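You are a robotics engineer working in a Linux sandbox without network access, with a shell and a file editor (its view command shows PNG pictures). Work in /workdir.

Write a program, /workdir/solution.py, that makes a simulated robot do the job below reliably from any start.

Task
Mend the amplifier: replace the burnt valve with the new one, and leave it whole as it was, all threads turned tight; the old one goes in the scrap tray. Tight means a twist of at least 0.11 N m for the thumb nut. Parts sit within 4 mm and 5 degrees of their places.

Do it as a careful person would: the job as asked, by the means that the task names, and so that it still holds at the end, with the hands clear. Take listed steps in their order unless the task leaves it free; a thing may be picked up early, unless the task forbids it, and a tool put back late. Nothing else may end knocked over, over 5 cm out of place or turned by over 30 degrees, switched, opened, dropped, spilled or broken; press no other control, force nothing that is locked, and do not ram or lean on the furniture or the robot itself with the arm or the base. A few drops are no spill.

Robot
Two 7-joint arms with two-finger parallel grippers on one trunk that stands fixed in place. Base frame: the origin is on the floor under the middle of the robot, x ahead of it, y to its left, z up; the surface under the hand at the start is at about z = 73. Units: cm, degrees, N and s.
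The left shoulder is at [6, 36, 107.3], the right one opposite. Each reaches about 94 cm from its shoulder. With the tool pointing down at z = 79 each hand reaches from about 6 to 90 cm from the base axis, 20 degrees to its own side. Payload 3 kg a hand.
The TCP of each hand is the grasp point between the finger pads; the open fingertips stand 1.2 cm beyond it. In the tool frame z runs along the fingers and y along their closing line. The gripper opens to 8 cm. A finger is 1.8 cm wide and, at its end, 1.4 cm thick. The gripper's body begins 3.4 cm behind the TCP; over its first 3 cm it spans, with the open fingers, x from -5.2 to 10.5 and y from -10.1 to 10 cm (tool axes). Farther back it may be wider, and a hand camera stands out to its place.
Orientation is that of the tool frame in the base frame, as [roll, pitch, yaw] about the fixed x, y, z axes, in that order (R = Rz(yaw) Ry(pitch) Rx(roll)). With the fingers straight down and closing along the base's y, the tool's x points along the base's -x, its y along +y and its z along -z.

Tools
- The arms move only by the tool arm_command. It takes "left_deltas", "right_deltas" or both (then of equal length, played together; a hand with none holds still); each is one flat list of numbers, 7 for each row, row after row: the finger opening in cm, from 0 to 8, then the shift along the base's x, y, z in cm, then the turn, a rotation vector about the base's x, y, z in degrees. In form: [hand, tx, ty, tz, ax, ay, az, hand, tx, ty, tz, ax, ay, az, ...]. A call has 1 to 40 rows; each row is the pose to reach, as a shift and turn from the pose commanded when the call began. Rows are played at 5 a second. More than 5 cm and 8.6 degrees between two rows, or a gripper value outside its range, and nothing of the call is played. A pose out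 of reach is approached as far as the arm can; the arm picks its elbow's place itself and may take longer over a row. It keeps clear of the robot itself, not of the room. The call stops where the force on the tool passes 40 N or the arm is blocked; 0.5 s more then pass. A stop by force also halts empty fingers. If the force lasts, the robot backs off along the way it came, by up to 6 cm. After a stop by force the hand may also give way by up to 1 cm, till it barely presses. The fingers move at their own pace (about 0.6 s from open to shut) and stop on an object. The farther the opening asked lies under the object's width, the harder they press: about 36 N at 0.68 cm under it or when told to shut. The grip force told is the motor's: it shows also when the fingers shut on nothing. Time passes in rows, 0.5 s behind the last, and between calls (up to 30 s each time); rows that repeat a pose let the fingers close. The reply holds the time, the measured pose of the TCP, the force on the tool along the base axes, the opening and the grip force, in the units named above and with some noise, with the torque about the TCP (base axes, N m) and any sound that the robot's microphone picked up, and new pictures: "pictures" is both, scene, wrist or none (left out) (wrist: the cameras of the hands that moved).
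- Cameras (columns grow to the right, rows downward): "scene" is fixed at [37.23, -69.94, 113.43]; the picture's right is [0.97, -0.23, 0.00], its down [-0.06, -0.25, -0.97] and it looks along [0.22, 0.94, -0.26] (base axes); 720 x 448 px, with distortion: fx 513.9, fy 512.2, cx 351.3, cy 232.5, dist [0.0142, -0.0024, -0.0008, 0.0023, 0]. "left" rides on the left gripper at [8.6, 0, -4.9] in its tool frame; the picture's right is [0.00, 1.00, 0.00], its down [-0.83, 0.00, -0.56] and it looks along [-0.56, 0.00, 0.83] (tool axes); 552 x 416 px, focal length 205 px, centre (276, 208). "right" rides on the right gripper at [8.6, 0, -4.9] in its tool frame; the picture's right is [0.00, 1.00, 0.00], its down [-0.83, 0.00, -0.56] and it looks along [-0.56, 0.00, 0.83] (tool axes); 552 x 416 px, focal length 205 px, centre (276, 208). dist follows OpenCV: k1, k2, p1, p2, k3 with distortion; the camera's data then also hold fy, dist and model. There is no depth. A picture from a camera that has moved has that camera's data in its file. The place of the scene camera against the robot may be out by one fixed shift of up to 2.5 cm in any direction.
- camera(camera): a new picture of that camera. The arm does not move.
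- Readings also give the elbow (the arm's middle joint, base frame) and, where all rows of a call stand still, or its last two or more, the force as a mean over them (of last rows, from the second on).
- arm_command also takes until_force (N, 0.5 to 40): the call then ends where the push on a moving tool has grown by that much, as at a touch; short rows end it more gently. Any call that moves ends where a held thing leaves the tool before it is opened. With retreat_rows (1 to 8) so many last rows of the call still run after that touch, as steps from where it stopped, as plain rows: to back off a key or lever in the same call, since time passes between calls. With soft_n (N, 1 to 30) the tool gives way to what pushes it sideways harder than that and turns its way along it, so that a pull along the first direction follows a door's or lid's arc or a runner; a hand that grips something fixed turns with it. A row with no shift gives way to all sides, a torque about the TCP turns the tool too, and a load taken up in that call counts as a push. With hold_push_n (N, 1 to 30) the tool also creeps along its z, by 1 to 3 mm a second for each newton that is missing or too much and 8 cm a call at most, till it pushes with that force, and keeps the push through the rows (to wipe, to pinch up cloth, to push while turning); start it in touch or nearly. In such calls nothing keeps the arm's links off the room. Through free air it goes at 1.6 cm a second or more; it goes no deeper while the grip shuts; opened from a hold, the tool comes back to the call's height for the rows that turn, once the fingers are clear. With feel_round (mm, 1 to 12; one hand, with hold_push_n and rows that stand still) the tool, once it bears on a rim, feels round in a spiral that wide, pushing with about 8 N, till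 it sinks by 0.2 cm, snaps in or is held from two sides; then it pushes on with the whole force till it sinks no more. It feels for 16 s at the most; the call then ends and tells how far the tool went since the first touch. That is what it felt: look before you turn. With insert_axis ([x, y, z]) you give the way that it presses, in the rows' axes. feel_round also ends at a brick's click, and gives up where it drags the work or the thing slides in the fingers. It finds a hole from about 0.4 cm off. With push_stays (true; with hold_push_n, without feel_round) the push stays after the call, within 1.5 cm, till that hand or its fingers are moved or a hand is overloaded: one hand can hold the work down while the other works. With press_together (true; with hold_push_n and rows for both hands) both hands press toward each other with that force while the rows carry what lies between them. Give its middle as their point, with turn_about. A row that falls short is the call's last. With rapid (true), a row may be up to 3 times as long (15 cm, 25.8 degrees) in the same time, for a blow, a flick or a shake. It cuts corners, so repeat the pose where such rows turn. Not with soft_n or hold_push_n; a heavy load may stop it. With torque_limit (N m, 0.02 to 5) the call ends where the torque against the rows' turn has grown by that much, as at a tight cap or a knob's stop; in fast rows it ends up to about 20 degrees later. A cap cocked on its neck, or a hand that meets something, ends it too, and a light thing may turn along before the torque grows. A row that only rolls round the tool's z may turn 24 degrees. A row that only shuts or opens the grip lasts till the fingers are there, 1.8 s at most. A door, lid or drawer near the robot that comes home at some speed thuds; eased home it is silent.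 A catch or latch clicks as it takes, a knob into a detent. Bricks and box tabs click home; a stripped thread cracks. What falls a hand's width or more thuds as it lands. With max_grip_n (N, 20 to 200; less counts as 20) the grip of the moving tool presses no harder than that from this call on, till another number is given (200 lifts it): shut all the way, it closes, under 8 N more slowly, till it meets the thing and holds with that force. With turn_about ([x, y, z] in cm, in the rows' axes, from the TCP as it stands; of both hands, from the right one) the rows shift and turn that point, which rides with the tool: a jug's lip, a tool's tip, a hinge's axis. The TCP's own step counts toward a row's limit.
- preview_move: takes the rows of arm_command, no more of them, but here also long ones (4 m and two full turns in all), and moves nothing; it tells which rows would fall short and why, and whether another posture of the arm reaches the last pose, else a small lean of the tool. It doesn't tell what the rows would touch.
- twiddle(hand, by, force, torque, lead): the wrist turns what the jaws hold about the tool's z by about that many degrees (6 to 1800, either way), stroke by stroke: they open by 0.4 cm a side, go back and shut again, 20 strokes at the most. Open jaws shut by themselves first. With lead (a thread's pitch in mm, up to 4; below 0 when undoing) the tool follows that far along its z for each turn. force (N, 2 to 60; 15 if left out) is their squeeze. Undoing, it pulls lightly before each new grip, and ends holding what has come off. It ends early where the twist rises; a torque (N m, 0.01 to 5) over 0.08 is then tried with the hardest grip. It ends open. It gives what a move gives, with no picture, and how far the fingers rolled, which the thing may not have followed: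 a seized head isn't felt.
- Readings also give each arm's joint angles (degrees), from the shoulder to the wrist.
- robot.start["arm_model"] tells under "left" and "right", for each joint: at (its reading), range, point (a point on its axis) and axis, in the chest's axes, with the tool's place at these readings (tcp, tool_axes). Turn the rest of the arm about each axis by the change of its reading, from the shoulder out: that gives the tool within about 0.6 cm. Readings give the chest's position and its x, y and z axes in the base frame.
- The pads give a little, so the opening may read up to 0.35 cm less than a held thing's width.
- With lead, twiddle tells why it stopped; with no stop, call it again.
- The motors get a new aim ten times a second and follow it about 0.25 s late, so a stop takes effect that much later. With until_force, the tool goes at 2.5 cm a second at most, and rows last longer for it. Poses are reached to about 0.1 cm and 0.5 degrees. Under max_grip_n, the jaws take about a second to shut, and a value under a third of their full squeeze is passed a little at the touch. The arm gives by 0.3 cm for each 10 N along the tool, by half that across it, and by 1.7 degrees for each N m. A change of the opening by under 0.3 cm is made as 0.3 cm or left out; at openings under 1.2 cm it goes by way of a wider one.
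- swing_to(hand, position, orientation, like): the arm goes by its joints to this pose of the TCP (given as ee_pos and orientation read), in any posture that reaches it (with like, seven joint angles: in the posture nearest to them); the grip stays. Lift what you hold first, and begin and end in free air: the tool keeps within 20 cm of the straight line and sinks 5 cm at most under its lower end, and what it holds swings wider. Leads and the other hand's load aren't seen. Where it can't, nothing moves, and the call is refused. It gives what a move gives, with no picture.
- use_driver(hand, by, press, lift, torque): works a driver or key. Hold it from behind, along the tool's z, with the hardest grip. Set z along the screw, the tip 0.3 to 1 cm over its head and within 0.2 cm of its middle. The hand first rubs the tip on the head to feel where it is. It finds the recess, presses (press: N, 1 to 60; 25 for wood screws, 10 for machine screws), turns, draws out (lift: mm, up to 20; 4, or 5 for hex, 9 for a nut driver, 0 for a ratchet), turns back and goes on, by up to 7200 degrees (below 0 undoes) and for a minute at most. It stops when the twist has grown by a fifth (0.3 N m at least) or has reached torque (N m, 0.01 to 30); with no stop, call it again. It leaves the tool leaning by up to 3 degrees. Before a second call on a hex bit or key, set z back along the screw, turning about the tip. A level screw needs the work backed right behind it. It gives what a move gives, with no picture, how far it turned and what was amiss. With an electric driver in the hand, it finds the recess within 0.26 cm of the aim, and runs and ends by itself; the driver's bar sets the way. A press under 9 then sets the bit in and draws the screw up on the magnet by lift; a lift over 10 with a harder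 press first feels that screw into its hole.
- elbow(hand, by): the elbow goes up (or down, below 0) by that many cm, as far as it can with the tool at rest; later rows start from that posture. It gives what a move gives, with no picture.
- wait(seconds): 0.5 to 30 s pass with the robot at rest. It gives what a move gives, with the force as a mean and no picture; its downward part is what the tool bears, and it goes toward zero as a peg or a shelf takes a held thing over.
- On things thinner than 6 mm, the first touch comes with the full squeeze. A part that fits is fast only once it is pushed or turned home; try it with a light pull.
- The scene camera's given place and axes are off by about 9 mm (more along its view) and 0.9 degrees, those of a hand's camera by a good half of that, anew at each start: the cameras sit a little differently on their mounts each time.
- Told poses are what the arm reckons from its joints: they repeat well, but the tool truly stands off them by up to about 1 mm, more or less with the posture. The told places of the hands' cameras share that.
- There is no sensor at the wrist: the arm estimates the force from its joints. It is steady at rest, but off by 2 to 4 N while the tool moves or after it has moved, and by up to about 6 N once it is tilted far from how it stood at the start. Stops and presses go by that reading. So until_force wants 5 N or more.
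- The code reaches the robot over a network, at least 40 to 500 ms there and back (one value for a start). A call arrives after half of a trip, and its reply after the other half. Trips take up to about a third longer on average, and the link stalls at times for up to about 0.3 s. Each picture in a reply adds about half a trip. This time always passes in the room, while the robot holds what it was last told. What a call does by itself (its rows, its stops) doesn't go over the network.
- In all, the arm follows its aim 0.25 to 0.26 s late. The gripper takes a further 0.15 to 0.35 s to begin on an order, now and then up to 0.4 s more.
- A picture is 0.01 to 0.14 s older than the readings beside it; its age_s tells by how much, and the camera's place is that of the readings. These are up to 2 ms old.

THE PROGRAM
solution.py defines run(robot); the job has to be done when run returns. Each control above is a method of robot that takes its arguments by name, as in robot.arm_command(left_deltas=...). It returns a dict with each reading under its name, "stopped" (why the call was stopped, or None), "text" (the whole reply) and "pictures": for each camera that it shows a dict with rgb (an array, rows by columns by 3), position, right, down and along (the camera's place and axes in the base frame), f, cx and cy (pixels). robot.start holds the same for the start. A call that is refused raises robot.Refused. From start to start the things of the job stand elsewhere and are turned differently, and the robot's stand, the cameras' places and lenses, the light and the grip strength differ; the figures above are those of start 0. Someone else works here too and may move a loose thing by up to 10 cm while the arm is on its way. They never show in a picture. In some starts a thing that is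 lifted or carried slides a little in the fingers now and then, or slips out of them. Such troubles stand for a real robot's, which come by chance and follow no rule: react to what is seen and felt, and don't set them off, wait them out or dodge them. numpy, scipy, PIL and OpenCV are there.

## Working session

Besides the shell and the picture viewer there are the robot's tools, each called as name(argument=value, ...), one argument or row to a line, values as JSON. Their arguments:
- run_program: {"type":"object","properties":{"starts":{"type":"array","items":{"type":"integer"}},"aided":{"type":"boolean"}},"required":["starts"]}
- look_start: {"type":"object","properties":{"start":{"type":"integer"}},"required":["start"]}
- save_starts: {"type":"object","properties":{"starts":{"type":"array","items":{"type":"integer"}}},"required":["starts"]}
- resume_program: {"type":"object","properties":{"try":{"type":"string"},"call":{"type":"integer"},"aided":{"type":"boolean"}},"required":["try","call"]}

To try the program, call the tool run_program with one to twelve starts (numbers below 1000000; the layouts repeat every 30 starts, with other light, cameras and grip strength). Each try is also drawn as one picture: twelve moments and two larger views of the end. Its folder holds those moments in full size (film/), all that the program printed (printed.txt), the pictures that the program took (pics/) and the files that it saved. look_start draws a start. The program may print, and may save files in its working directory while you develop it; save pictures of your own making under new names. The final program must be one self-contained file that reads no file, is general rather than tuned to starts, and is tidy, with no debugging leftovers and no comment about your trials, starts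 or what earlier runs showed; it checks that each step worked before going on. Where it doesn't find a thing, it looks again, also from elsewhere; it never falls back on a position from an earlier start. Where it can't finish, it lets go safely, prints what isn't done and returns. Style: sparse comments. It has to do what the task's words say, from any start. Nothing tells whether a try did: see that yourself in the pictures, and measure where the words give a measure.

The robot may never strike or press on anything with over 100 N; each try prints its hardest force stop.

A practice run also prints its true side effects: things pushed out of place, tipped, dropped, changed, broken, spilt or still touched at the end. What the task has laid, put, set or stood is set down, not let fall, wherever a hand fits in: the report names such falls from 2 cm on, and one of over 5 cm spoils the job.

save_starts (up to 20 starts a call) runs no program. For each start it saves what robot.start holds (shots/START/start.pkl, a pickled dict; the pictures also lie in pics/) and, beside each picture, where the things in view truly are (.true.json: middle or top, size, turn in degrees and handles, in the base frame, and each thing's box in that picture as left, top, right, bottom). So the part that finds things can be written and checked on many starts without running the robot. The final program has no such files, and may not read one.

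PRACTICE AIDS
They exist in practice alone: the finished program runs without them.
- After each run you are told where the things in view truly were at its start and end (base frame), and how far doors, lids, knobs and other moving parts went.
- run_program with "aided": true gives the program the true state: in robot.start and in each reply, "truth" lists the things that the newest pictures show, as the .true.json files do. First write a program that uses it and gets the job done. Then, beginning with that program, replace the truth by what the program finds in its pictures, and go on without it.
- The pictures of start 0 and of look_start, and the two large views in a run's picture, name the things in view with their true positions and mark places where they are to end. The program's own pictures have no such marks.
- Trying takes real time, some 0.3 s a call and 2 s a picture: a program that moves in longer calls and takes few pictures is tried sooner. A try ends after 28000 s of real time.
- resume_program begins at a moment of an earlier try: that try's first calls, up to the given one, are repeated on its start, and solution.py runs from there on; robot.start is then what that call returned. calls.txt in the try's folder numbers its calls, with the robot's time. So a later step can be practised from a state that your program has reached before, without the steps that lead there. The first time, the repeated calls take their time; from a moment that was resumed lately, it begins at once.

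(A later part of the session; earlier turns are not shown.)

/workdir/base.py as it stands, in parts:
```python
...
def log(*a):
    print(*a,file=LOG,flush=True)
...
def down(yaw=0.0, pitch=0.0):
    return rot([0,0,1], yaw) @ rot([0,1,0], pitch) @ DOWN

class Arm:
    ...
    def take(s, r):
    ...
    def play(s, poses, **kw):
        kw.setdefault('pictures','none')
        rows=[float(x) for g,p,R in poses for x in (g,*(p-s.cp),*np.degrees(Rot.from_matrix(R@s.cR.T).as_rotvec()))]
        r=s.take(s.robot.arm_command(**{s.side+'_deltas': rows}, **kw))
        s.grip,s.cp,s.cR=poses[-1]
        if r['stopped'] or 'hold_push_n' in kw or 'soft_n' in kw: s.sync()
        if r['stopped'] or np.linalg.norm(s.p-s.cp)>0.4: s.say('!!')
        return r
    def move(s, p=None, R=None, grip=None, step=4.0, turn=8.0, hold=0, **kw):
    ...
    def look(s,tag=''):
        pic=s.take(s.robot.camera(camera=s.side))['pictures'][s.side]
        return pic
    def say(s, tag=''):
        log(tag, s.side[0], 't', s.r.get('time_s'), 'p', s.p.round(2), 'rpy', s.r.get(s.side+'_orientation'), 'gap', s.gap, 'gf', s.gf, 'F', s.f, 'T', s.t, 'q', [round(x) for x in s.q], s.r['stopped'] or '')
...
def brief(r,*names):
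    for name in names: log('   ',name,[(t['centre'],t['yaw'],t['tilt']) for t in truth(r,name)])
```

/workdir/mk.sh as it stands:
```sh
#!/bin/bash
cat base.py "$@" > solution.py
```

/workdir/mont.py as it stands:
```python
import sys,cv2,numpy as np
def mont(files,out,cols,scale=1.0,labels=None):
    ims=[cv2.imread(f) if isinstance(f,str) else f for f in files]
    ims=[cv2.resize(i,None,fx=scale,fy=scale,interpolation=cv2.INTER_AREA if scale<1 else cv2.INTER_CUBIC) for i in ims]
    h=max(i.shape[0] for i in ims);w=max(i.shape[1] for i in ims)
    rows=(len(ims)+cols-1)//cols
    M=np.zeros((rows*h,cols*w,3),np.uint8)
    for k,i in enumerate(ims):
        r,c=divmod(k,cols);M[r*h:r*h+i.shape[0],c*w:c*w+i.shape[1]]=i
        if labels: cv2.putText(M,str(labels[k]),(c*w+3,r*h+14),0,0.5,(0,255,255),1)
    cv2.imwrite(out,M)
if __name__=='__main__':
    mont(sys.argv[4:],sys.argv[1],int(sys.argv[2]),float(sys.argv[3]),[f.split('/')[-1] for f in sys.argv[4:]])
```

View /workdir/v/m.png

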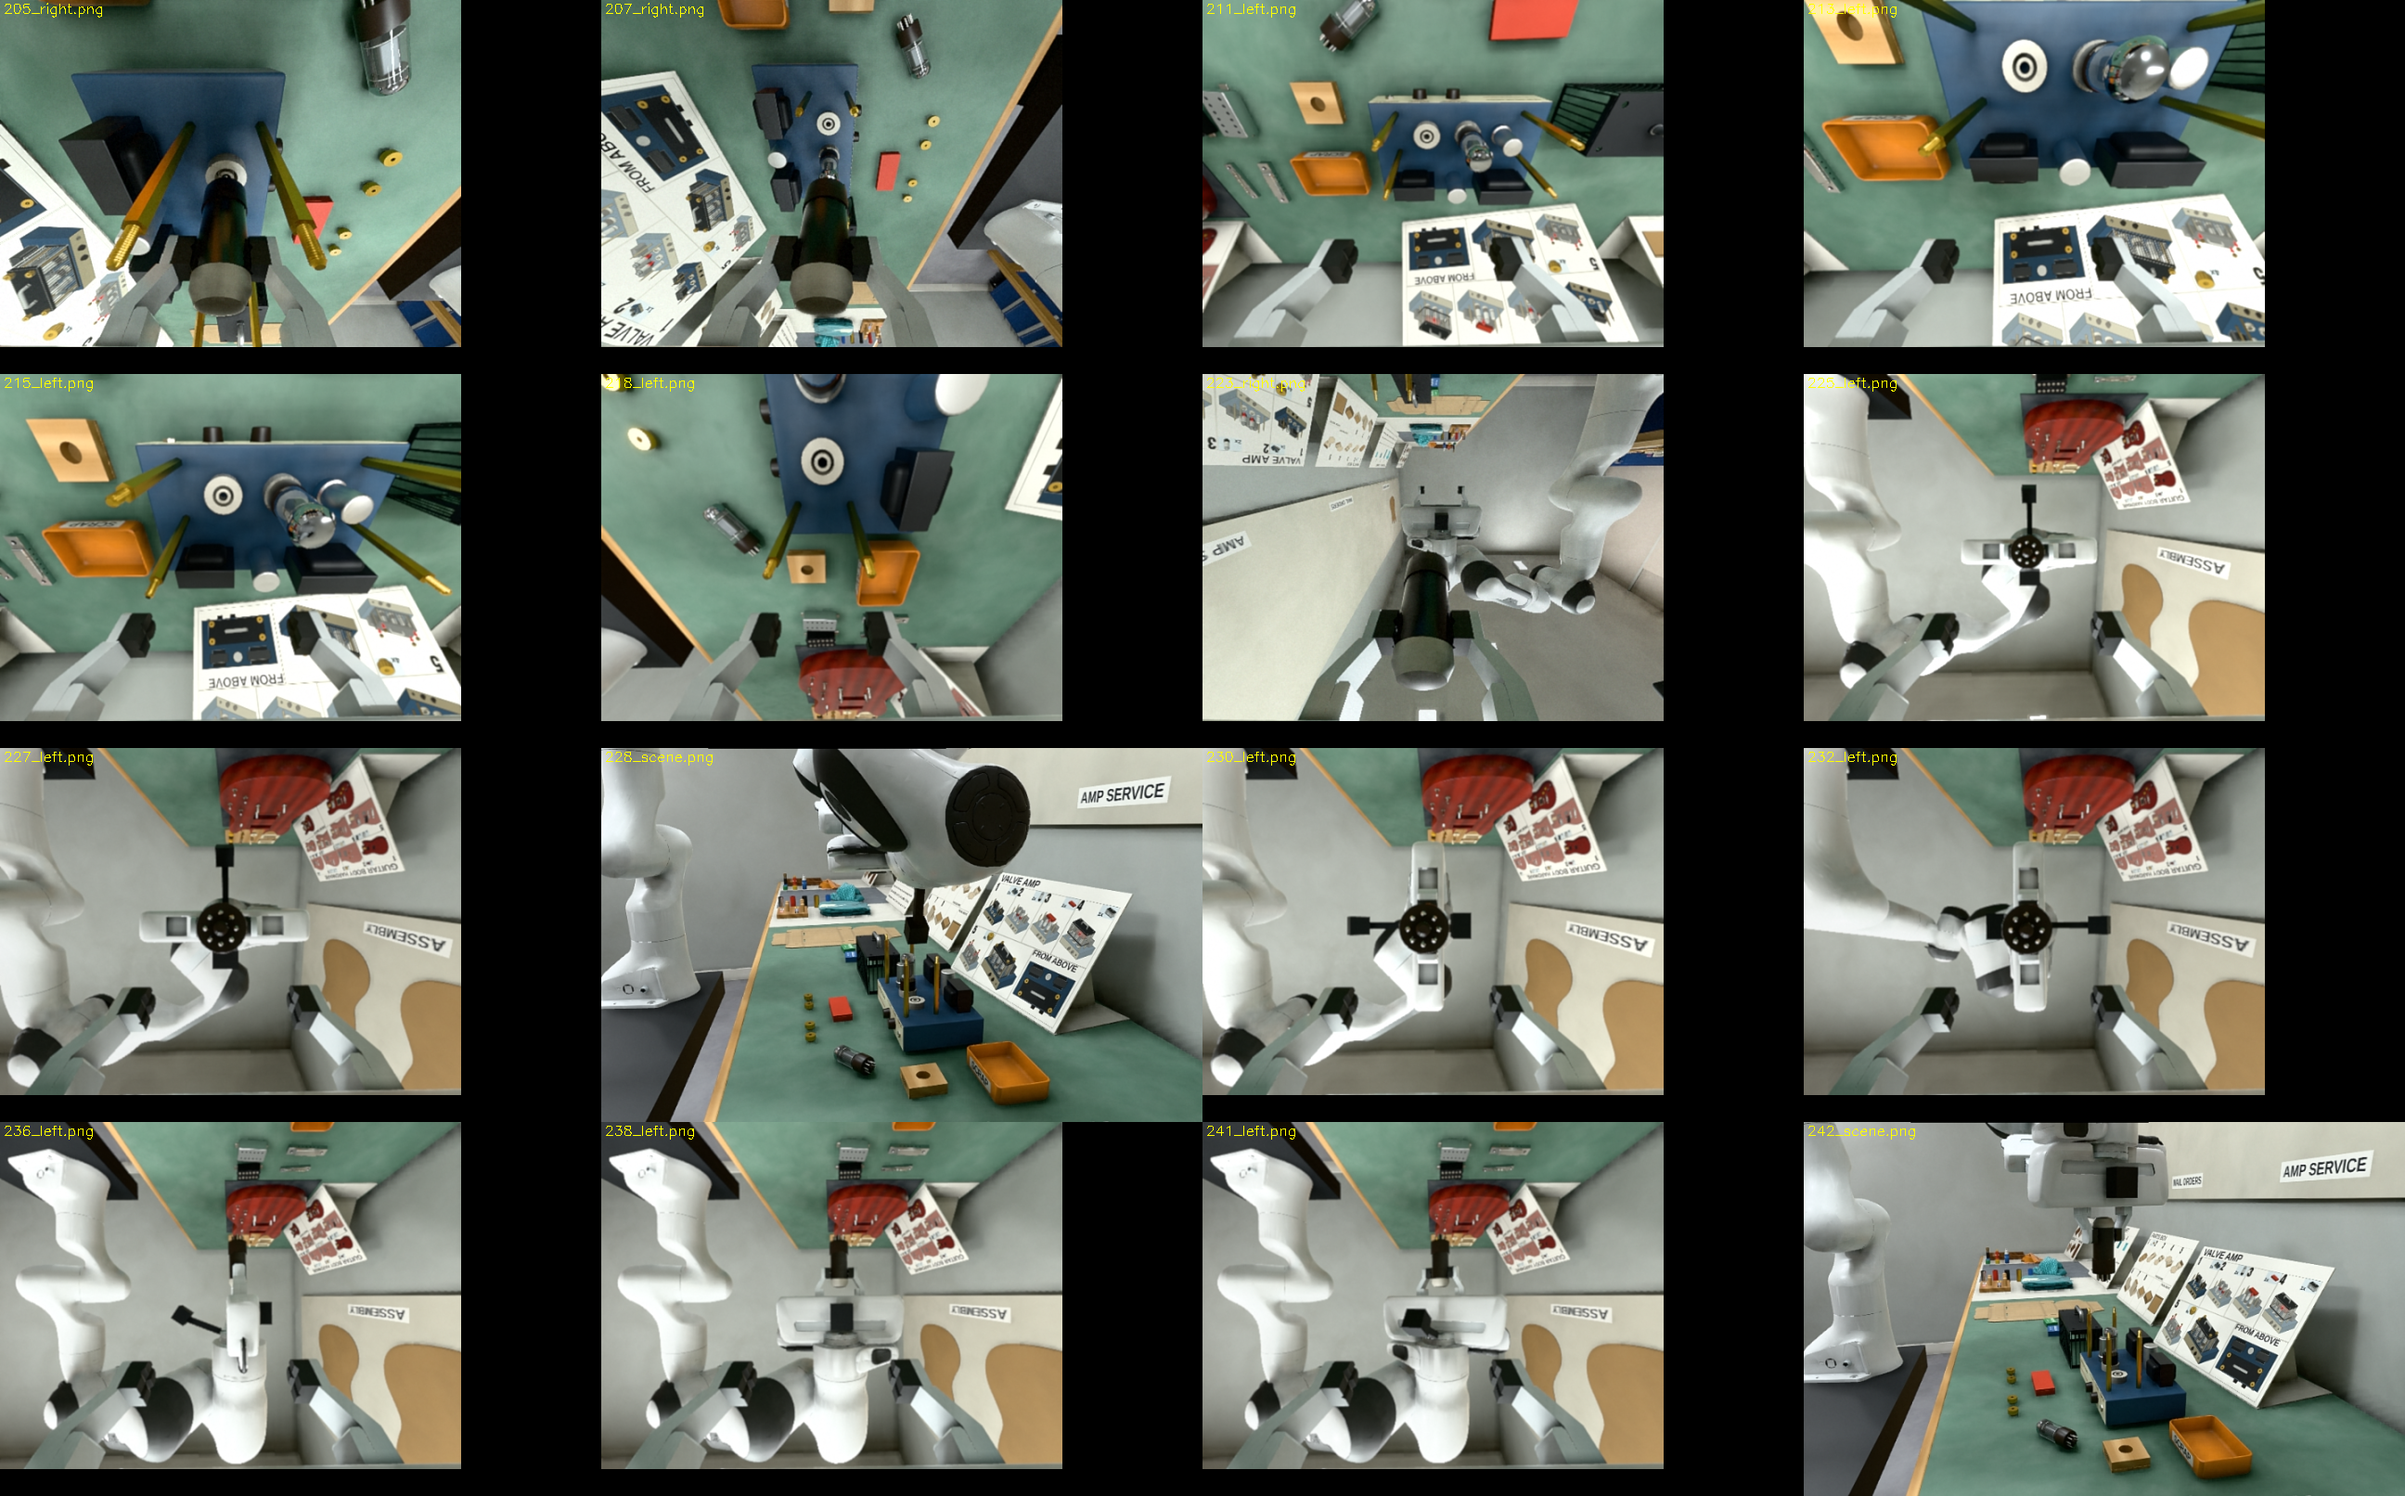

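```bash
cd /workdir; cat > crop.py <<'E'
import sys,cv2,numpy as np
from mont import mont
def crop(f,cx,cy,w,h,s,gamma=1.0):
    im=cv2.imread(f) if isinstance(f,str) else f
    c=cv2.getRectSubPix(im,(w,h),(cx,cy))
    c=(255*(c/255.)**gamma).astype(np.uint8)
    return cv2.resize(c,None,fx=s,fy=s,interpolation=cv2.INTER_CUBIC)
E
python3 -c "
from crop import *
P='runs/010_start0/pics/'
mont([crop(P+'213_left.png',265,80,80,80,5),crop(P+'218_left.png',265,105,80,80,5),crop(P+'227_left.png',265,215,80,80,5,0.5),crop(P+'230_left.png',265,215,80,80,5,0.5),crop(P+'236_left.png',275,210,200,200,2,0.8),crop(P+'238_left.png',285,210,200,200,2,0.8),crop('runs/004_start0/pics/031_right.png',400,100,100,100,4,0.6),crop('runs/005_start0/pics/023_right.png',265,305,130,130,3,0.5)],'v/m.png',4)"
```

```text
(no output)
```

View /workdir/v/m.png

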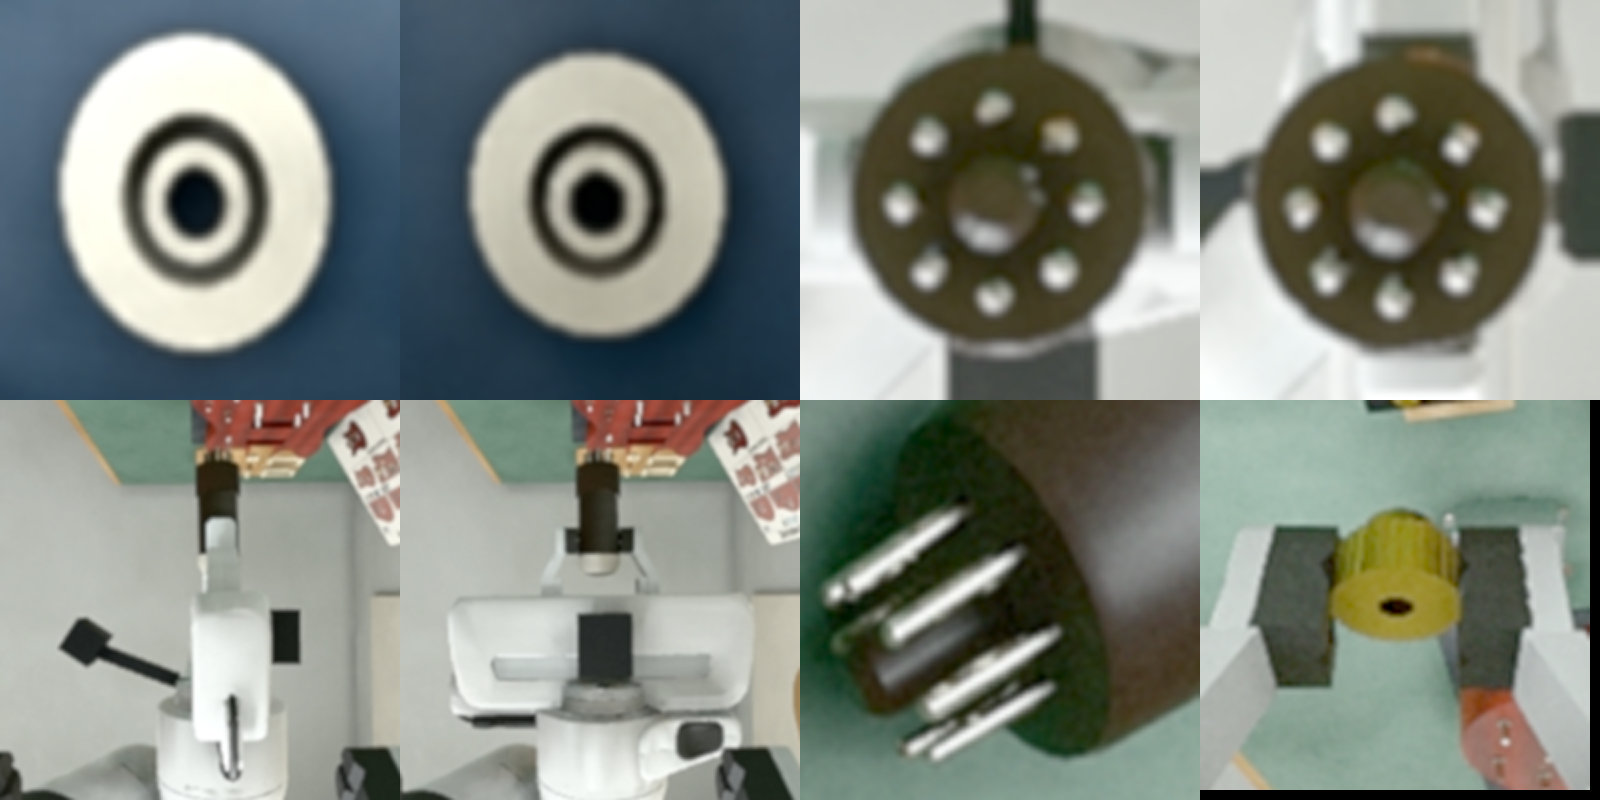

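```bash
cd /workdir
cat > e6.py <<'E'
def run(robot):
    R = Arm(robot,'right'); L = Arm(robot,'left'); R.grip=0
    c=np.array([58.6,9,0]); b=c+[0,-4.6,0]
    L.move([45,35,112],down(0))
    R.move([52,-12,100],down(90))
    for off,yaw in (((0,0),90),((0.1,0),110),((0,0.2),75),((0.3,0),100)):
        o=b+[*off,0]
        R.move(o+[0,0,90],down(yaw)); R.move(o+[0,0,87.6],step=1,hold=1); R.say('over %s'%(off,))
        for i in range(14):
            r=R.move(R.cp-[0,0,0.2],step=0.2,hold=1); log('   ',R.cp[2].round(2),R.p,R.f, r['text'].split('\n')[-1][:60] if 'sound' in r['text'] else '')
            if R.f[2]>22: break
        R.look(); brief(R.r,'burnt valve','valve amp')
        R.move(R.p+[0,0,0.0]); 
        for i in range(5):
            r=R.move(R.cp+[0,0,0.15],step=0.2,hold=1); log('  up ',R.cp[2].round(2),R.p[2],R.f[2])
        R.move(o+[0,0,90],step=0.5)
    R.move([45,5,102],down(0))
    v=R.p-[0,0,4.4]
    S=down(-90,-90); log(S.round(2))
    L.move(v+[0,12,0],S,grip=5); L.say('pre')
    L.move(v+[0,4,0],step=1); L.say(); L.look()
    L.move(v,step=0.5,hold=1); L.say(); L.look(); R.look(); robot.camera(camera='scene')
    L.move(grip=0); L.say(); R.take(L.r); R.say()
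    R.move(grip=4.2); R.move(R.cp+[0,0,8],step=1); R.say(); L.look(); brief(L.r,'burnt valve')
E
./mk.sh e6.py
```

```text
(no output)
```

resume_program(
  try="010_start0",
  call=200,
  aided=true,
)

```text
start 0: the program ran to its end; ended at 610 s after 110 calls; force stops 0; side effects: va burnt was dropped, not set down; picture: runs/011_start0/film.png
truly, at the start (base frame, cm): valve cage middle [58.6, 9.0, 85.5], turned -90.0 degrees; valve middle [58.6, 10.2, 83.3], turned -90.0 degrees; valve middle [45.6, -5.2, 74.5], turned 46.0 degrees; thumb nut middle [55.8, 17.8, 89.5], turned -90.0 degrees; thumb nut middle [61.4, 17.8, 89.5], turned -90.0 degrees; thumb nut middle [55.8, 0.2, 89.5], turned -90.0 degrees; thumb nut middle [61.4, 0.2, 89.5], turned -90.0 degrees; burnt valve middle [58.6, 4.4, 83.3], turned -90.0 degrees; scrap top [68.3, -14.0, 73.4], turned -90.0 degrees; scrap tray middle [68.3, -14.0, 74.6], turned -90.0 degrees; valve holder middle [55.3, -12.5, 73.9], turned -90.0 degrees; tailpiece middle [71.3, -28.0, 73.7], turned -93.0 degrees; covered pickup middle [56.8, -27.3, 74.2], turned -94.0 degrees; valve amp middle [61.1, 9.0, 81.4], turned -90.0 degrees; guitar bridge middle [70.8, -34.5, 73.6], turned -86.0 degrees; open-coil pickup middle [56.8, -34.5, 74.2], turned -87.0 degrees
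truly, at the end (base frame, cm): valve damper middle [45.3, 18.0, 73.7], turned -88.0 degrees; valve cage middle [56.7, 36.0, 79.3], turned -90.0 degrees; valve middle [58.6, 10.2, 83.3], turned -90.0 degrees; valve middle [45.6, -5.2, 74.5], turned 46.0 degrees; thumb nut middle [38.7, 20.9, 73.6], turned 128.0 degrees; thumb nut middle [38.6, 26.1, 73.6], turned 127.0 degrees; thumb nut middle [38.6, 6.0, 73.6], turned -37.0 degrees; thumb nut middle [38.6, 11.0, 73.6], turned -36.0 degrees; burnt valve middle [46.1, -20.2, 74.6], turned -175.0 degrees; scrap top [68.3, -14.0, 73.4], turned -90.0 degrees; valve amp middle [61.1, 9.0, 81.4], turned -90.0 degrees; valve holder middle [55.3, -12.5, 73.9], turned -90.0 degrees; scrap tray middle [68.3, -14.0, 74.6], turned -90.0 degrees; covered pickup middle [56.8, -27.3, 74.2], turned -94.0 degrees
```

```bash
cd /workdir; D=$(ls -d runs/* | tail -1); echo $D; cat $D/log.txt | cut -c1-170; tail -1 $D/calls.txt; python3 mont.py v/m.png 3 0.8 $(ls $D/pics/*.png | tail -5)
```

```text
runs/011_start0
over (0, 0) r t 488.1 p [58.58  4.33 87.61] rpy [-179.9, 0.0, -90.6] gap 2.85 gf 34.4 F [-1.6  2.8  0.2] T [-0.23 -0.38 -0.19] q [51, 34, -15, 101, 11, 46, -59] 
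    87.4 [58.55  4.36 87.47] [-1.3  1.9 -0.4] 
    87.2 [58.61  4.36 87.23] [-0.7  1.8  0.7] 
    87.0 [58.58  4.36 87.03] [-1.   0.8  0.9] 
    86.8 [58.62  4.37 86.88] [-0.5  0.3  0.8] 
    86.6 [58.59  4.38 86.6 ] [-0.7 -0.4  1.3] 
    86.4 [58.61  4.37 86.47] [-1.1  0.2  1. ] 
    86.2 [58.6   4.39 86.21] [0.  1.7 1.2] 
    86.0 [58.59  4.41 86.07] [-0.2  1.4  1.1] 
    85.8 [58.59  4.38 85.83] [0.7 1.2 0.6] 
    85.6 [58.63  4.4  85.6 ] [0.3 1.2 0.2] 
    85.4 [58.63  4.42 85.57] [-0.1  1.6  2.8] 
    85.2 [58.64  4.45 85.56] [-0.8  1.3  6.8] 
!! r t 503.1 p [58.64  4.45 85.56] rpy [-179.9, -0.2, -90.2] gap 2.85 gf 34.9 F [-1.6  2.1 10.6] T [-0.42 -0.04 -0.29] q [50, 36, -14, 100, 11, 44, -59] 
    85.0 [58.64  4.45 85.56] [-1.6  2.1 10.6] 
!! r t 504.3 p [58.63  4.46 85.55] rpy [-179.9, -0.3, -90.2] gap 2.85 gf 34.8 F [-2.5  1.4 14. ] T [-0.5  -0.02 -0.32] q [50, 36, -14, 100, 11, 45, -59] 
    84.8 [58.63  4.46 85.55] [-2.5  1.4 14. ] 
    burnt valve [([58.6, 3.0, 83.6], -80.0, 32)]
    valve amp [([61.1, 9.0, 81.4], -90.0, 0)]
  up  85.7 85.73 -0.1
  up  85.85 85.85 -0.7
  up  86.0 86.04 0.2
  up  86.15 86.18 -1.1
  up  86.3 86.31 -0.4
over (0.1, 0) r t 514.5 p [58.73  4.38 87.66] rpy [-179.9, -0.2, -70.6] gap 2.85 gf 34.9 F [-0.1 -0.6  1. ] T [ 0.04 -0.29 -0.25] q [48, 34, -11, 101, 8, 46, -77] 
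    87.4 [58.71  4.39 87.43] [-0.7 -0.9  0.7] 
    87.2 [58.7   4.37 87.29] [-0.3 -0.9  0.3] 
    87.0 [58.67  4.37 87.03] [-0.3  0.8  0.2] 
    86.8 [58.71  4.4  86.87] [ 0.1  0.7 -0.7] 
    86.6 [58.68  4.41 86.64] [0.7 0.7 0.1] 
    86.4 [58.7   4.4  86.37] [ 0.3  0.4 -0.7] 
    86.2 [58.7   4.4  86.27] [ 0.1  1.1 -0.4] 
    86.0 [58.69  4.41 86.04] [-0.4  0.4 -1.4] 
    85.8 [58.68  4.42 85.77] [ 0.2  0.7 -1. ] 
    85.6 [58.69  4.39 85.7 ] [ 0.5  0.9 -0.7] 
    85.4 [58.71  4.37 85.44] [ 0.  -0.2 -0.3] 
    85.2 [58.72  4.35 85.32] [ 1.1 -0.4  0.6] 
    85.0 [58.78  4.28 85.13] [ 1.2 -2.8  2.1] 
    84.8 [58.79  4.24 84.96] [ 2.1 -3.   3.3] 
    burnt valve [([59.3, 2.8, 83.0], -60.0, 33)]
    valve amp [([61.1, 9.0, 81.4], -90.0, 0)]
  up  85.11 85.07 -0.3
  up  85.26 85.31 0.5
  up  85.41 85.42 0.1
  up  85.56 85.62 -0.1
  up  85.71 85.68 -0.1
over (0, 0.2) r t 541.6 p [58.56  4.58 87.62] rpy [-180.0, 0.0, -105.5] gap 2.85 gf 35.4 F [0.3 2.  2. ] T [-0.23 -0.06 -0.3 ] q [52, 35, -17, 100, 13, 47, -45] 
    87.4 [58.58  4.59 87.48] [-0.1  1.9  1. ] 
    87.2 [58.58  4.58 87.23] [-1.   2.1  0. ] 
    87.0 [58.57  4.6  86.97] [-1.2  1.4  0.5] 
    86.8 [58.62  4.61 86.84] [-0.6  0.4  0. ] 
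    86.6 [58.61  4.57 86.66] [0.3 0.5 0.1] 
    86.4 [58.61  4.56 86.46] [0.3 0.8 0.2] 
    86.2 [58.59  4.56 86.28] [0.3 0.8 0.6] 
    86.0 [58.61  4.56 86.02] [-0.3  1.4  0. ] 
    85.8 [58.61  4.58 85.79] [0.  0.9 0.2] 
    85.6 [58.6   4.58 85.63] [0.5 1.4 0. ] 
    85.4 [58.62  4.58 85.5 ] [0.1 2.1 2.9] 
    85.2 [58.63  4.6  85.5 ] [-0.8  1.7  6.4] 
!! r t 556.6 p [58.64  4.61 85.5 ] rpy [180.0, -0.1, -105.5] gap 2.85 gf 34.4 F [-0.9  2.5  9.7] T [-0.36  0.05 -0.36] q [52, 37, -16, 100, 13, 45, -45] 
    85.0 [58.64  4.61 85.5 ] [-0.9  2.5  9.7] 
!! r t 557.7 p [58.65  4.63 85.49] rpy [180.0, -0.2, -105.5] gap 2.85 gf 34.8 F [-2.2  2.1 13.5] T [-0.46  0.17 -0.38] q [52, 37, -16, 100, 13, 45, -45] 
    84.8 [58.65  4.63 85.49] [-2.2  2.1 13.5] 
    burnt valve [([58.2, 3.2, 83.6], -95.0, 33)]
    valve amp [([61.1, 9.0, 81.4], -90.0, 0)]
  up  85.64 85.68 0.2
  up  85.79 85.78 -0.1
  up  85.94 85.96 -1.5
  up  86.09 86.15 -1.0
  up  86.24 86.21 -0.7
over (0.3, 0) r t 568.3 p [58.86  4.34 87.63] rpy [-179.9, -0.1, -80.6] gap 2.85 gf 34.6 F [0.3 1.1 0.5] T [-0.09 -0.18 -0.17] q [49, 34, -13, 100, 10, 46, -68] 
    87.4 [58.86  4.34 87.48] [0.9 0.3 0.6] 
    87.2 [58.86  4.34 87.23] [0.7 0.5 0.4] 
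    87.0 [58.87  4.36 87.07] [0.  0.3 0.6] 
    86.8 [58.85  4.35 86.85] [-0.9  0.3  1.2] 
    86.6 [58.87  4.34 86.58] [-0.9 -0.2  0.8] 
    86.4 [58.88  4.36 86.43] [-0.5  0.2  0.6] 
    86.2 [58.88  4.36 86.26] [-0.9 -0.1  0.2] 
    86.0 [58.89  4.36 85.99] [0.3 0.7 0.3] 
    85.8 [58.9   4.36 85.85] [0.1 0.4 0.5] 
    85.6 [58.9   4.35 85.58] [-0.6  1.   0.3] 
    85.4 [58.9   4.36 85.46] [-0.5  1.7  0.1] 
    85.2 [58.89  4.35 85.2 ] [-0.5  1.3  0.6] 
    85.0 [58.92  4.31 85.11] [0.3 0.8 0.9] 
    84.8 [58.92  4.27 84.93] [ 1.9 -1.8  2.1] 
    burnt valve [([59.2, 2.8, 83.0], -70.0, 33)]
    valve amp [([61.1, 9.0, 81.4], -90.0, 0)]
  up  85.08 85.11 -0.4
  up  85.23 85.24 0.1
  up  85.38 85.44 -0.4
  up  85.53 85.52 -0.1
  up  85.68 85.76 0.1
[[-0.  1.  0.]
 [ 0.  0. -1.]
 [-1.  0. -0.]]
pre l t 599.4 p [45.13 16.96 97.64] rpy [128.2, 90.0, 38.1] gap 4.99 gf 0.0 F [-3.6  3.1 -0.2] T [0.15 0.   0.25] q [6, 8, -9, 148, 88, 92, -156] 
 l t 601.6 p [45.08  8.92 97.54] rpy [-99.5, 89.7, 170.4] gap 4.99 gf 0.1 F [-4.6  2.8  0.3] T [ 0.18 -0.02  0.53] q [12, 9, -2, 147, 99, 86, -156] 
!! l t 604.0 p [45.21  6.12 97.31] rpy [-125.8, 89.6, 143.5] gap 5.01 gf 0.8 F [-4.2 27.6 -3.7] T [-0.04  0.05 -0.39] q [14, 10, 0, 146, 102, 84, -156] 
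 l t 604.0 p [45.21  6.12 97.31] rpy [-125.8, 89.6, 143.5] gap 5.01 gf 0.8 F [-4.2 27.6 -3.7] T [-0.04  0.05 -0.39] q [14, 10, 0, 146, 102, 84, -156] 
!! l t 605.8 p [45.18  6.05 97.12] rpy [-130.4, 89.2, 139.9] gap 0.0 gf 23.8 F [ -7.7  28.1 -11.4] T [-0.1  -0.21  0.35] q [14, 10, 0, 146, 104, 83, -156] 
 l t 605.8 p [45.18  6.05 97.12] rpy [-130.4, 89.2, 139.9] gap 0.0 gf 23.8 F [ -7.7  28.1 -11.4] T [-0.1  -0.21  0.35] q [14, 10, 0, 146, 104, 83, -156] 
 r t 605.8 p [ 45.44   3.98 102.31] rpy [-177.9, 0.0, 179.2] gap 3.01 gf 36.2 F [  2.5 -25.6  10.9] T [-1.17 -0.16 -0.17] q [71, 7, -26, 118, 2, 58, 45] 
 r t 609.4 p [ 45.01   4.97 110.05] rpy [-179.8, -0.1, 179.9] gap 4.21 gf 0.0 F [-0.7  1.2 -0.8] T [-0.25 -0.16 -0.3 ] q [70, 2, -24, 112, 1, 67, 46] 
    burnt valve [([46.1, -20.2, 74.6], -175.0, 92)]
310 609.5 s camera
```

View /workdir/v/m.png

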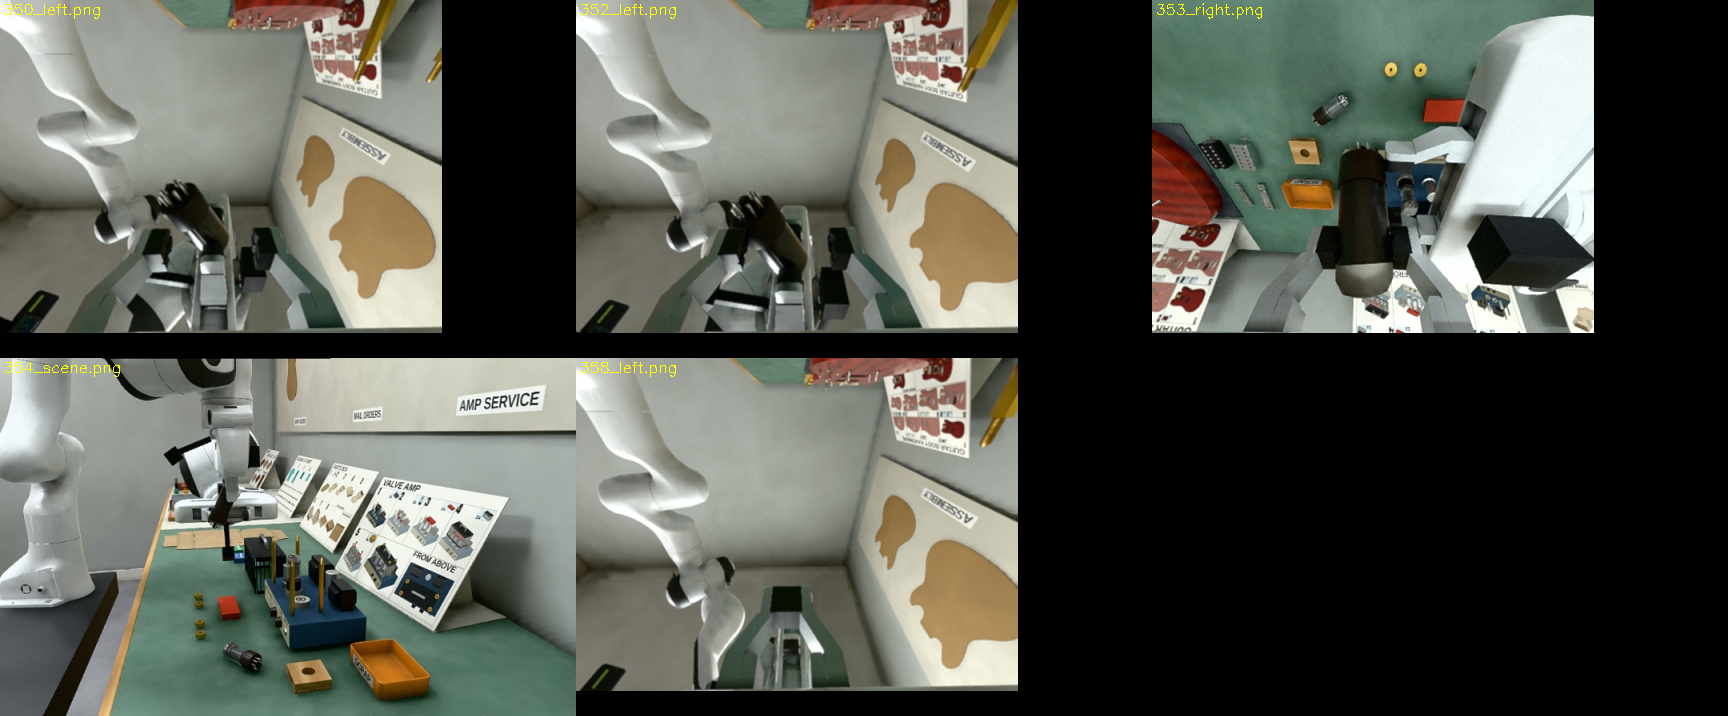

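```bash
cd /workdir; cat > e6.py <<'E'
def run(robot):
    R = Arm(robot,'right'); L = Arm(robot,'left'); R.grip=0
    c=np.array([58.6,9,0]); b=c+[0,-4.6,0]
    L.move([45,35,112],down(0))
    R.move(b+[0,0,100],down(90))
    for off,yaw in (((0,0),90),((0.1,0),110),((0,0.15),75),((0.25,0),100),((0,-0.3),90)):
        o=b+[*off,0]
        R.move(o+[0,0,90],down(yaw)); R.move(o+[0,0,87.2],step=1,hold=1); R.say('over %s'%(off,))
        out=[]
        for i in range(14):
            r=R.move(R.cp-[0,0,0.2],step=0.2,hold=1); out.append('%.2f:%.0f%s'%(R.p[2],R.f[2],[l for l in r['text'].split('\n') if 'sound' in l or 'hear' in l] or ''))
            if R.f[2]>22: break
        log(' '.join(out)); R.say()
        R.look(); brief(R.r,'burnt valve')
        R.move(R.p+[0,0,0.0]); out=[]
        for i in range(5):
            r=R.move(R.cp+[0,0,0.15],step=0.2,hold=1); out.append('%.2f:%.0f'%(R.p[2],R.f[2]))
        log(' '.join(out))
        R.move(o+[0,0,90],step=0.5)
    R.move(b+[0,0,102])
    R.move([45,5,102],down(0)); R.look(); brief(R.r,'burnt valve')
    v=R.p-[0,0,4.4]
    S=down(-90,-90)
    L.move(v+[0,12,0],S,grip=5); L.say('pre')
    L.move(v+[0,4,0],step=1); L.say(); L.look()
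    L.move(v,step=0.5,hold=1,until_force=8); L.say(); L.look(); R.look(); robot.camera(camera='scene')
    if abs(L.p[1]-v[1])>0.3: return
    L.move(grip=0); L.say(); R.take(L.r); R.say()
    R.move(grip=4.2); R.move(R.cp+[0,0,8],step=1); R.say(); L.look(); brief(L.r,'burnt valve')
E
sed -i "s/if r\['stopped'\] or np.linalg.norm(s.p-s.cp)>0.4: s.say('!!')/if r['stopped'] or np.linalg.norm(s.p-s.cp)>1.4: s.say('!!')/" base.py; ./mk.sh e6.py
```

```text
(no output)
```

resume_program(
  try="010_start0",
  call=200,
  aided=true,
)

```text
start 0: the program ran to its end; ended at 622 s after 126 calls; force stops 0; side effects: va burnt is still touched; picture: runs/012_start0/film.png
truly, at the start (base frame, cm): valve cage middle [58.6, 9.0, 85.5], turned -90.0 degrees; valve middle [58.6, 10.2, 83.3], turned -90.0 degrees; valve middle [45.6, -5.2, 74.5], turned 46.0 degrees; thumb nut middle [55.8, 17.8, 89.5], turned -90.0 degrees; thumb nut middle [61.4, 17.8, 89.5], turned -90.0 degrees; thumb nut middle [55.8, 0.2, 89.5], turned -90.0 degrees; thumb nut middle [61.4, 0.2, 89.5], turned -90.0 degrees; burnt valve middle [58.6, 4.4, 83.3], turned -90.0 degrees; scrap top [68.3, -14.0, 73.4], turned -90.0 degrees; scrap tray middle [68.3, -14.0, 74.6], turned -90.0 degrees; valve holder middle [55.3, -12.5, 73.9], turned -90.0 degrees; tailpiece middle [71.3, -28.0, 73.7], turned -93.0 degrees; covered pickup middle [56.8, -27.3, 74.2], turned -94.0 degrees; valve amp middle [61.1, 9.0, 81.4], turned -90.0 degrees; guitar bridge middle [70.8, -34.5, 73.6], turned -86.0 degrees; open-coil pickup middle [56.8, -34.5, 74.2], turned -87.0 degrees
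truly, at the end (base frame, cm): valve damper middle [45.3, 18.0, 73.7], turned -88.0 degrees; valve cage middle [56.7, 36.0, 79.3], turned -90.0 degrees; valve middle [58.6, 10.2, 83.3], turned -90.0 degrees; valve middle [45.6, -5.2, 74.5], turned 46.0 degrees; thumb nut middle [38.7, 20.9, 73.6], turned 128.0 degrees; thumb nut middle [38.6, 26.1, 73.6], turned 127.0 degrees; thumb nut middle [38.6, 6.0, 73.6], turned -37.0 degrees; thumb nut middle [38.6, 11.0, 73.6], turned -36.0 degrees; burnt valve middle [45.0, 5.0, 99.8], turned -180.0 degrees; scrap top [68.3, -14.0, 73.4], turned -90.0 degrees; valve amp middle [61.1, 9.0, 81.4], turned -90.0 degrees; valve holder middle [55.3, -12.5, 73.9], turned -90.0 degrees; scrap tray middle [68.3, -14.0, 74.6], turned -90.0 degrees; covered pickup middle [56.8, -27.3, 74.2], turned -94.0 degrees
```

```bash
cd /workdir; D=$(ls -d runs/* | tail -1); echo $D; cat $D/log.txt | cut -c1-170; tail -1 $D/calls.txt; python3 mont.py v/m.png 3 0.8 $(ls $D/pics/*.png | tail -5)
```

```text
runs/012_start0
over (0, 0) r t 486.2 p [58.66  4.4  87.16] rpy [-179.8, -0.2, -90.6] gap 2.9 gf 35.6 F [0.6 0.2 1. ] T [ 0.04 -0.13 -0.12] q [46, 34, -10, 101, 7, 46, -56] 
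87.02:1 86.75:1 86.65:2 86.42:1 86.16:2 86.00:0 85.75:0 85.68:2 85.67:5 85.67:10 85.66:12 85.66:15 85.65:19 85.53:24['heard: snap']
 r t 502.4 p [58.58  4.45 85.53] rpy [-179.9, 0.1, -90.2] gap 2.9 gf 35.8 F [-10.6  -5.3  23.6] T [-0.12 -0.15 -0.09] q [47, 36, -10, 101, 9, 44, -58] 
    burnt valve [([58.6, 4.4, 83.3], -90.0, 0)]
85.53:-2 85.53:-8 85.97:-0 86.11:-1 86.23:-0
over (0.1, 0) r t 512.6 p [58.7   4.39 87.17] rpy [-179.9, -0.2, -70.5] gap 2.9 gf 36.1 F [-0.1  1.1 -0.1] T [-0.2  -0.15 -0.27] q [45, 34, -8, 101, 6, 46, -76] 
87.00:1 86.76:1 86.66:1 86.40:0 86.25:-0 85.98:-1 85.78:0 85.66:2 85.65:4 85.65:8 85.64:12 85.64:14 85.63:18 85.52:23['heard: snap']
 r t 528.9 p [58.59  4.44 85.52] rpy [-179.8, -0.1, -70.5] gap 2.9 gf 36.4 F [-14.2  -6.6  23.2] T [ 0.04 -0.23 -0.28] q [44, 36, -7, 101, 6, 44, -76] 
    burnt valve [([58.6, 4.4, 83.3], -70.0, 0)]
85.52:-3 85.52:-8 86.03:0 86.11:1 86.22:0
over (0, 0.15) r t 539.6 p [58.6   4.54 87.16] rpy [-179.9, -0.1, -105.5] gap 2.9 gf 35.8 F [0.7 0.9 0.3] T [-0.18 -0.13 -0.12] q [50, 35, -13, 100, 10, 46, -43] 
87.01:0 86.77:0 86.65:2 86.40:1 86.17:1 86.02:1 85.77:1 85.65:2 85.65:4 85.64:8 85.64:11 85.62:15 85.61:19 85.48:23['heard: snap']
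 r t 555.8 p [58.64  4.5  85.48] rpy [-179.8, 0.2, -105.5] gap 2.9 gf 36.1 F [-9.9 -8.1 23.4] T [ 0.22 -0.18 -0.16] q [49, 36, -12, 101, 11, 44, -43] 
    burnt valve [([58.6, 4.4, 83.3], -105.0, 1)]
85.48:-2 85.48:-6 85.96:1 86.06:1 86.29:0
over (0.25, 0) r t 566.4 p [58.86  4.4  87.16] rpy [-179.9, -0.2, -80.4] gap 2.9 gf 35.9 F [-0.9  1.2  0.1] T [-0.2  -0.3  -0.17] q [46, 34, -9, 100, 7, 46, -66] 
87.02:0 86.76:0 86.72:3 86.72:7 86.72:10 86.70:14 86.70:17 86.72:21 86.72:24
 r t 576.8 p [58.98  4.54 86.72] rpy [-179.6, 0.0, -80.4] gap 2.9 gf 36.2 F [-3.6 -0.9 24.1] T [-0.21 -0.03 -0.23] q [45, 35, -9, 100, 7, 45, -66] 
    burnt valve [([59.0, 4.4, 84.5], -80.0, 1)]
86.88:1 86.98:1 87.19:1 87.28:1 87.46:-1
over (0, -0.3) r t 586.5 p [58.65  4.07 87.18] rpy [-179.8, -0.1, -90.5] gap 2.9 gf 35.8 F [0.5 0.4 0.2] T [ 0.05 -0.13 -0.24] q [46, 34, -10, 101, 7, 45, -57] 
86.98:0 86.84:0 86.72:3 86.72:8 86.72:11 86.69:14 86.69:17 86.71:21 86.71:25
 r t 596.9 p [58.73  4.26 86.71] rpy [-179.5, 0.0, -90.5] gap 2.9 gf 36.1 F [-1.6 -2.1 24.7] T [-0.16  0.04 -0.22] q [47, 35, -11, 101, 8, 45, -57] 
    burnt valve [([58.7, 4.1, 84.5], -90.0, 2)]
86.85:1 86.97:1 87.15:-1 87.27:-0 87.46:-0
    burnt valve [([44.9, 5.0, 99.8], -179.0, 2)]
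pre l t 612.7 p [45.02 16.95 97.66] rpy [-175.2, 89.9, 94.8] gap 4.99 gf 0.0 F [-4.5  1.7 -1.3] T [0.   0.27 0.37] q [4, 8, -7, 148, 88, 92, -156] 
 l t 614.9 p [44.99  8.9  97.59] rpy [-135.8, 89.6, 134.3] gap 4.99 gf 0.1 F [-2.8  2.2  0.1] T [0.09 0.18 0.28] q [11, 8, 0, 148, 99, 86, -156] 
 l t 617.3 p [45.    4.96 97.58] rpy [-139.6, 89.6, 130.5] gap 4.99 gf 0.1 F [-4.3  3.5 -1.8] T [ 0.03 -0.02  0.2 ] q [14, 9, 3, 146, 105, 82, -156] 
 l t 619.3 p [44.96  4.93 97.58] rpy [-110.5, 89.8, 159.5] gap 3.06 gf 36.4 F [-6.4  3.6 -1.9] T [-0.15  0.01  0.28] q [14, 10, 3, 146, 105, 83, -156] 
 r t 619.3 p [ 45.11   4.97 101.99] rpy [-179.8, 0.1, 179.6] gap 2.9 gf 35.7 F [3.1 0.6 0.4] T [-0.25  0.01 -0.17] q [61, 6, -15, 118, 2, 55, 46] 
 r t 622.4 p [ 45.01   4.97 109.97] rpy [-179.8, 0.1, 179.6] gap 4.21 gf 0.0 F [0.2 1.9 1. ] T [-0.11 -0.13 -0.32] q [60, 2, -14, 112, 0, 66, 47] 
    burnt valve [([45.0, 5.0, 99.8], -180.0, 1)]
326 622.4 s camera
```

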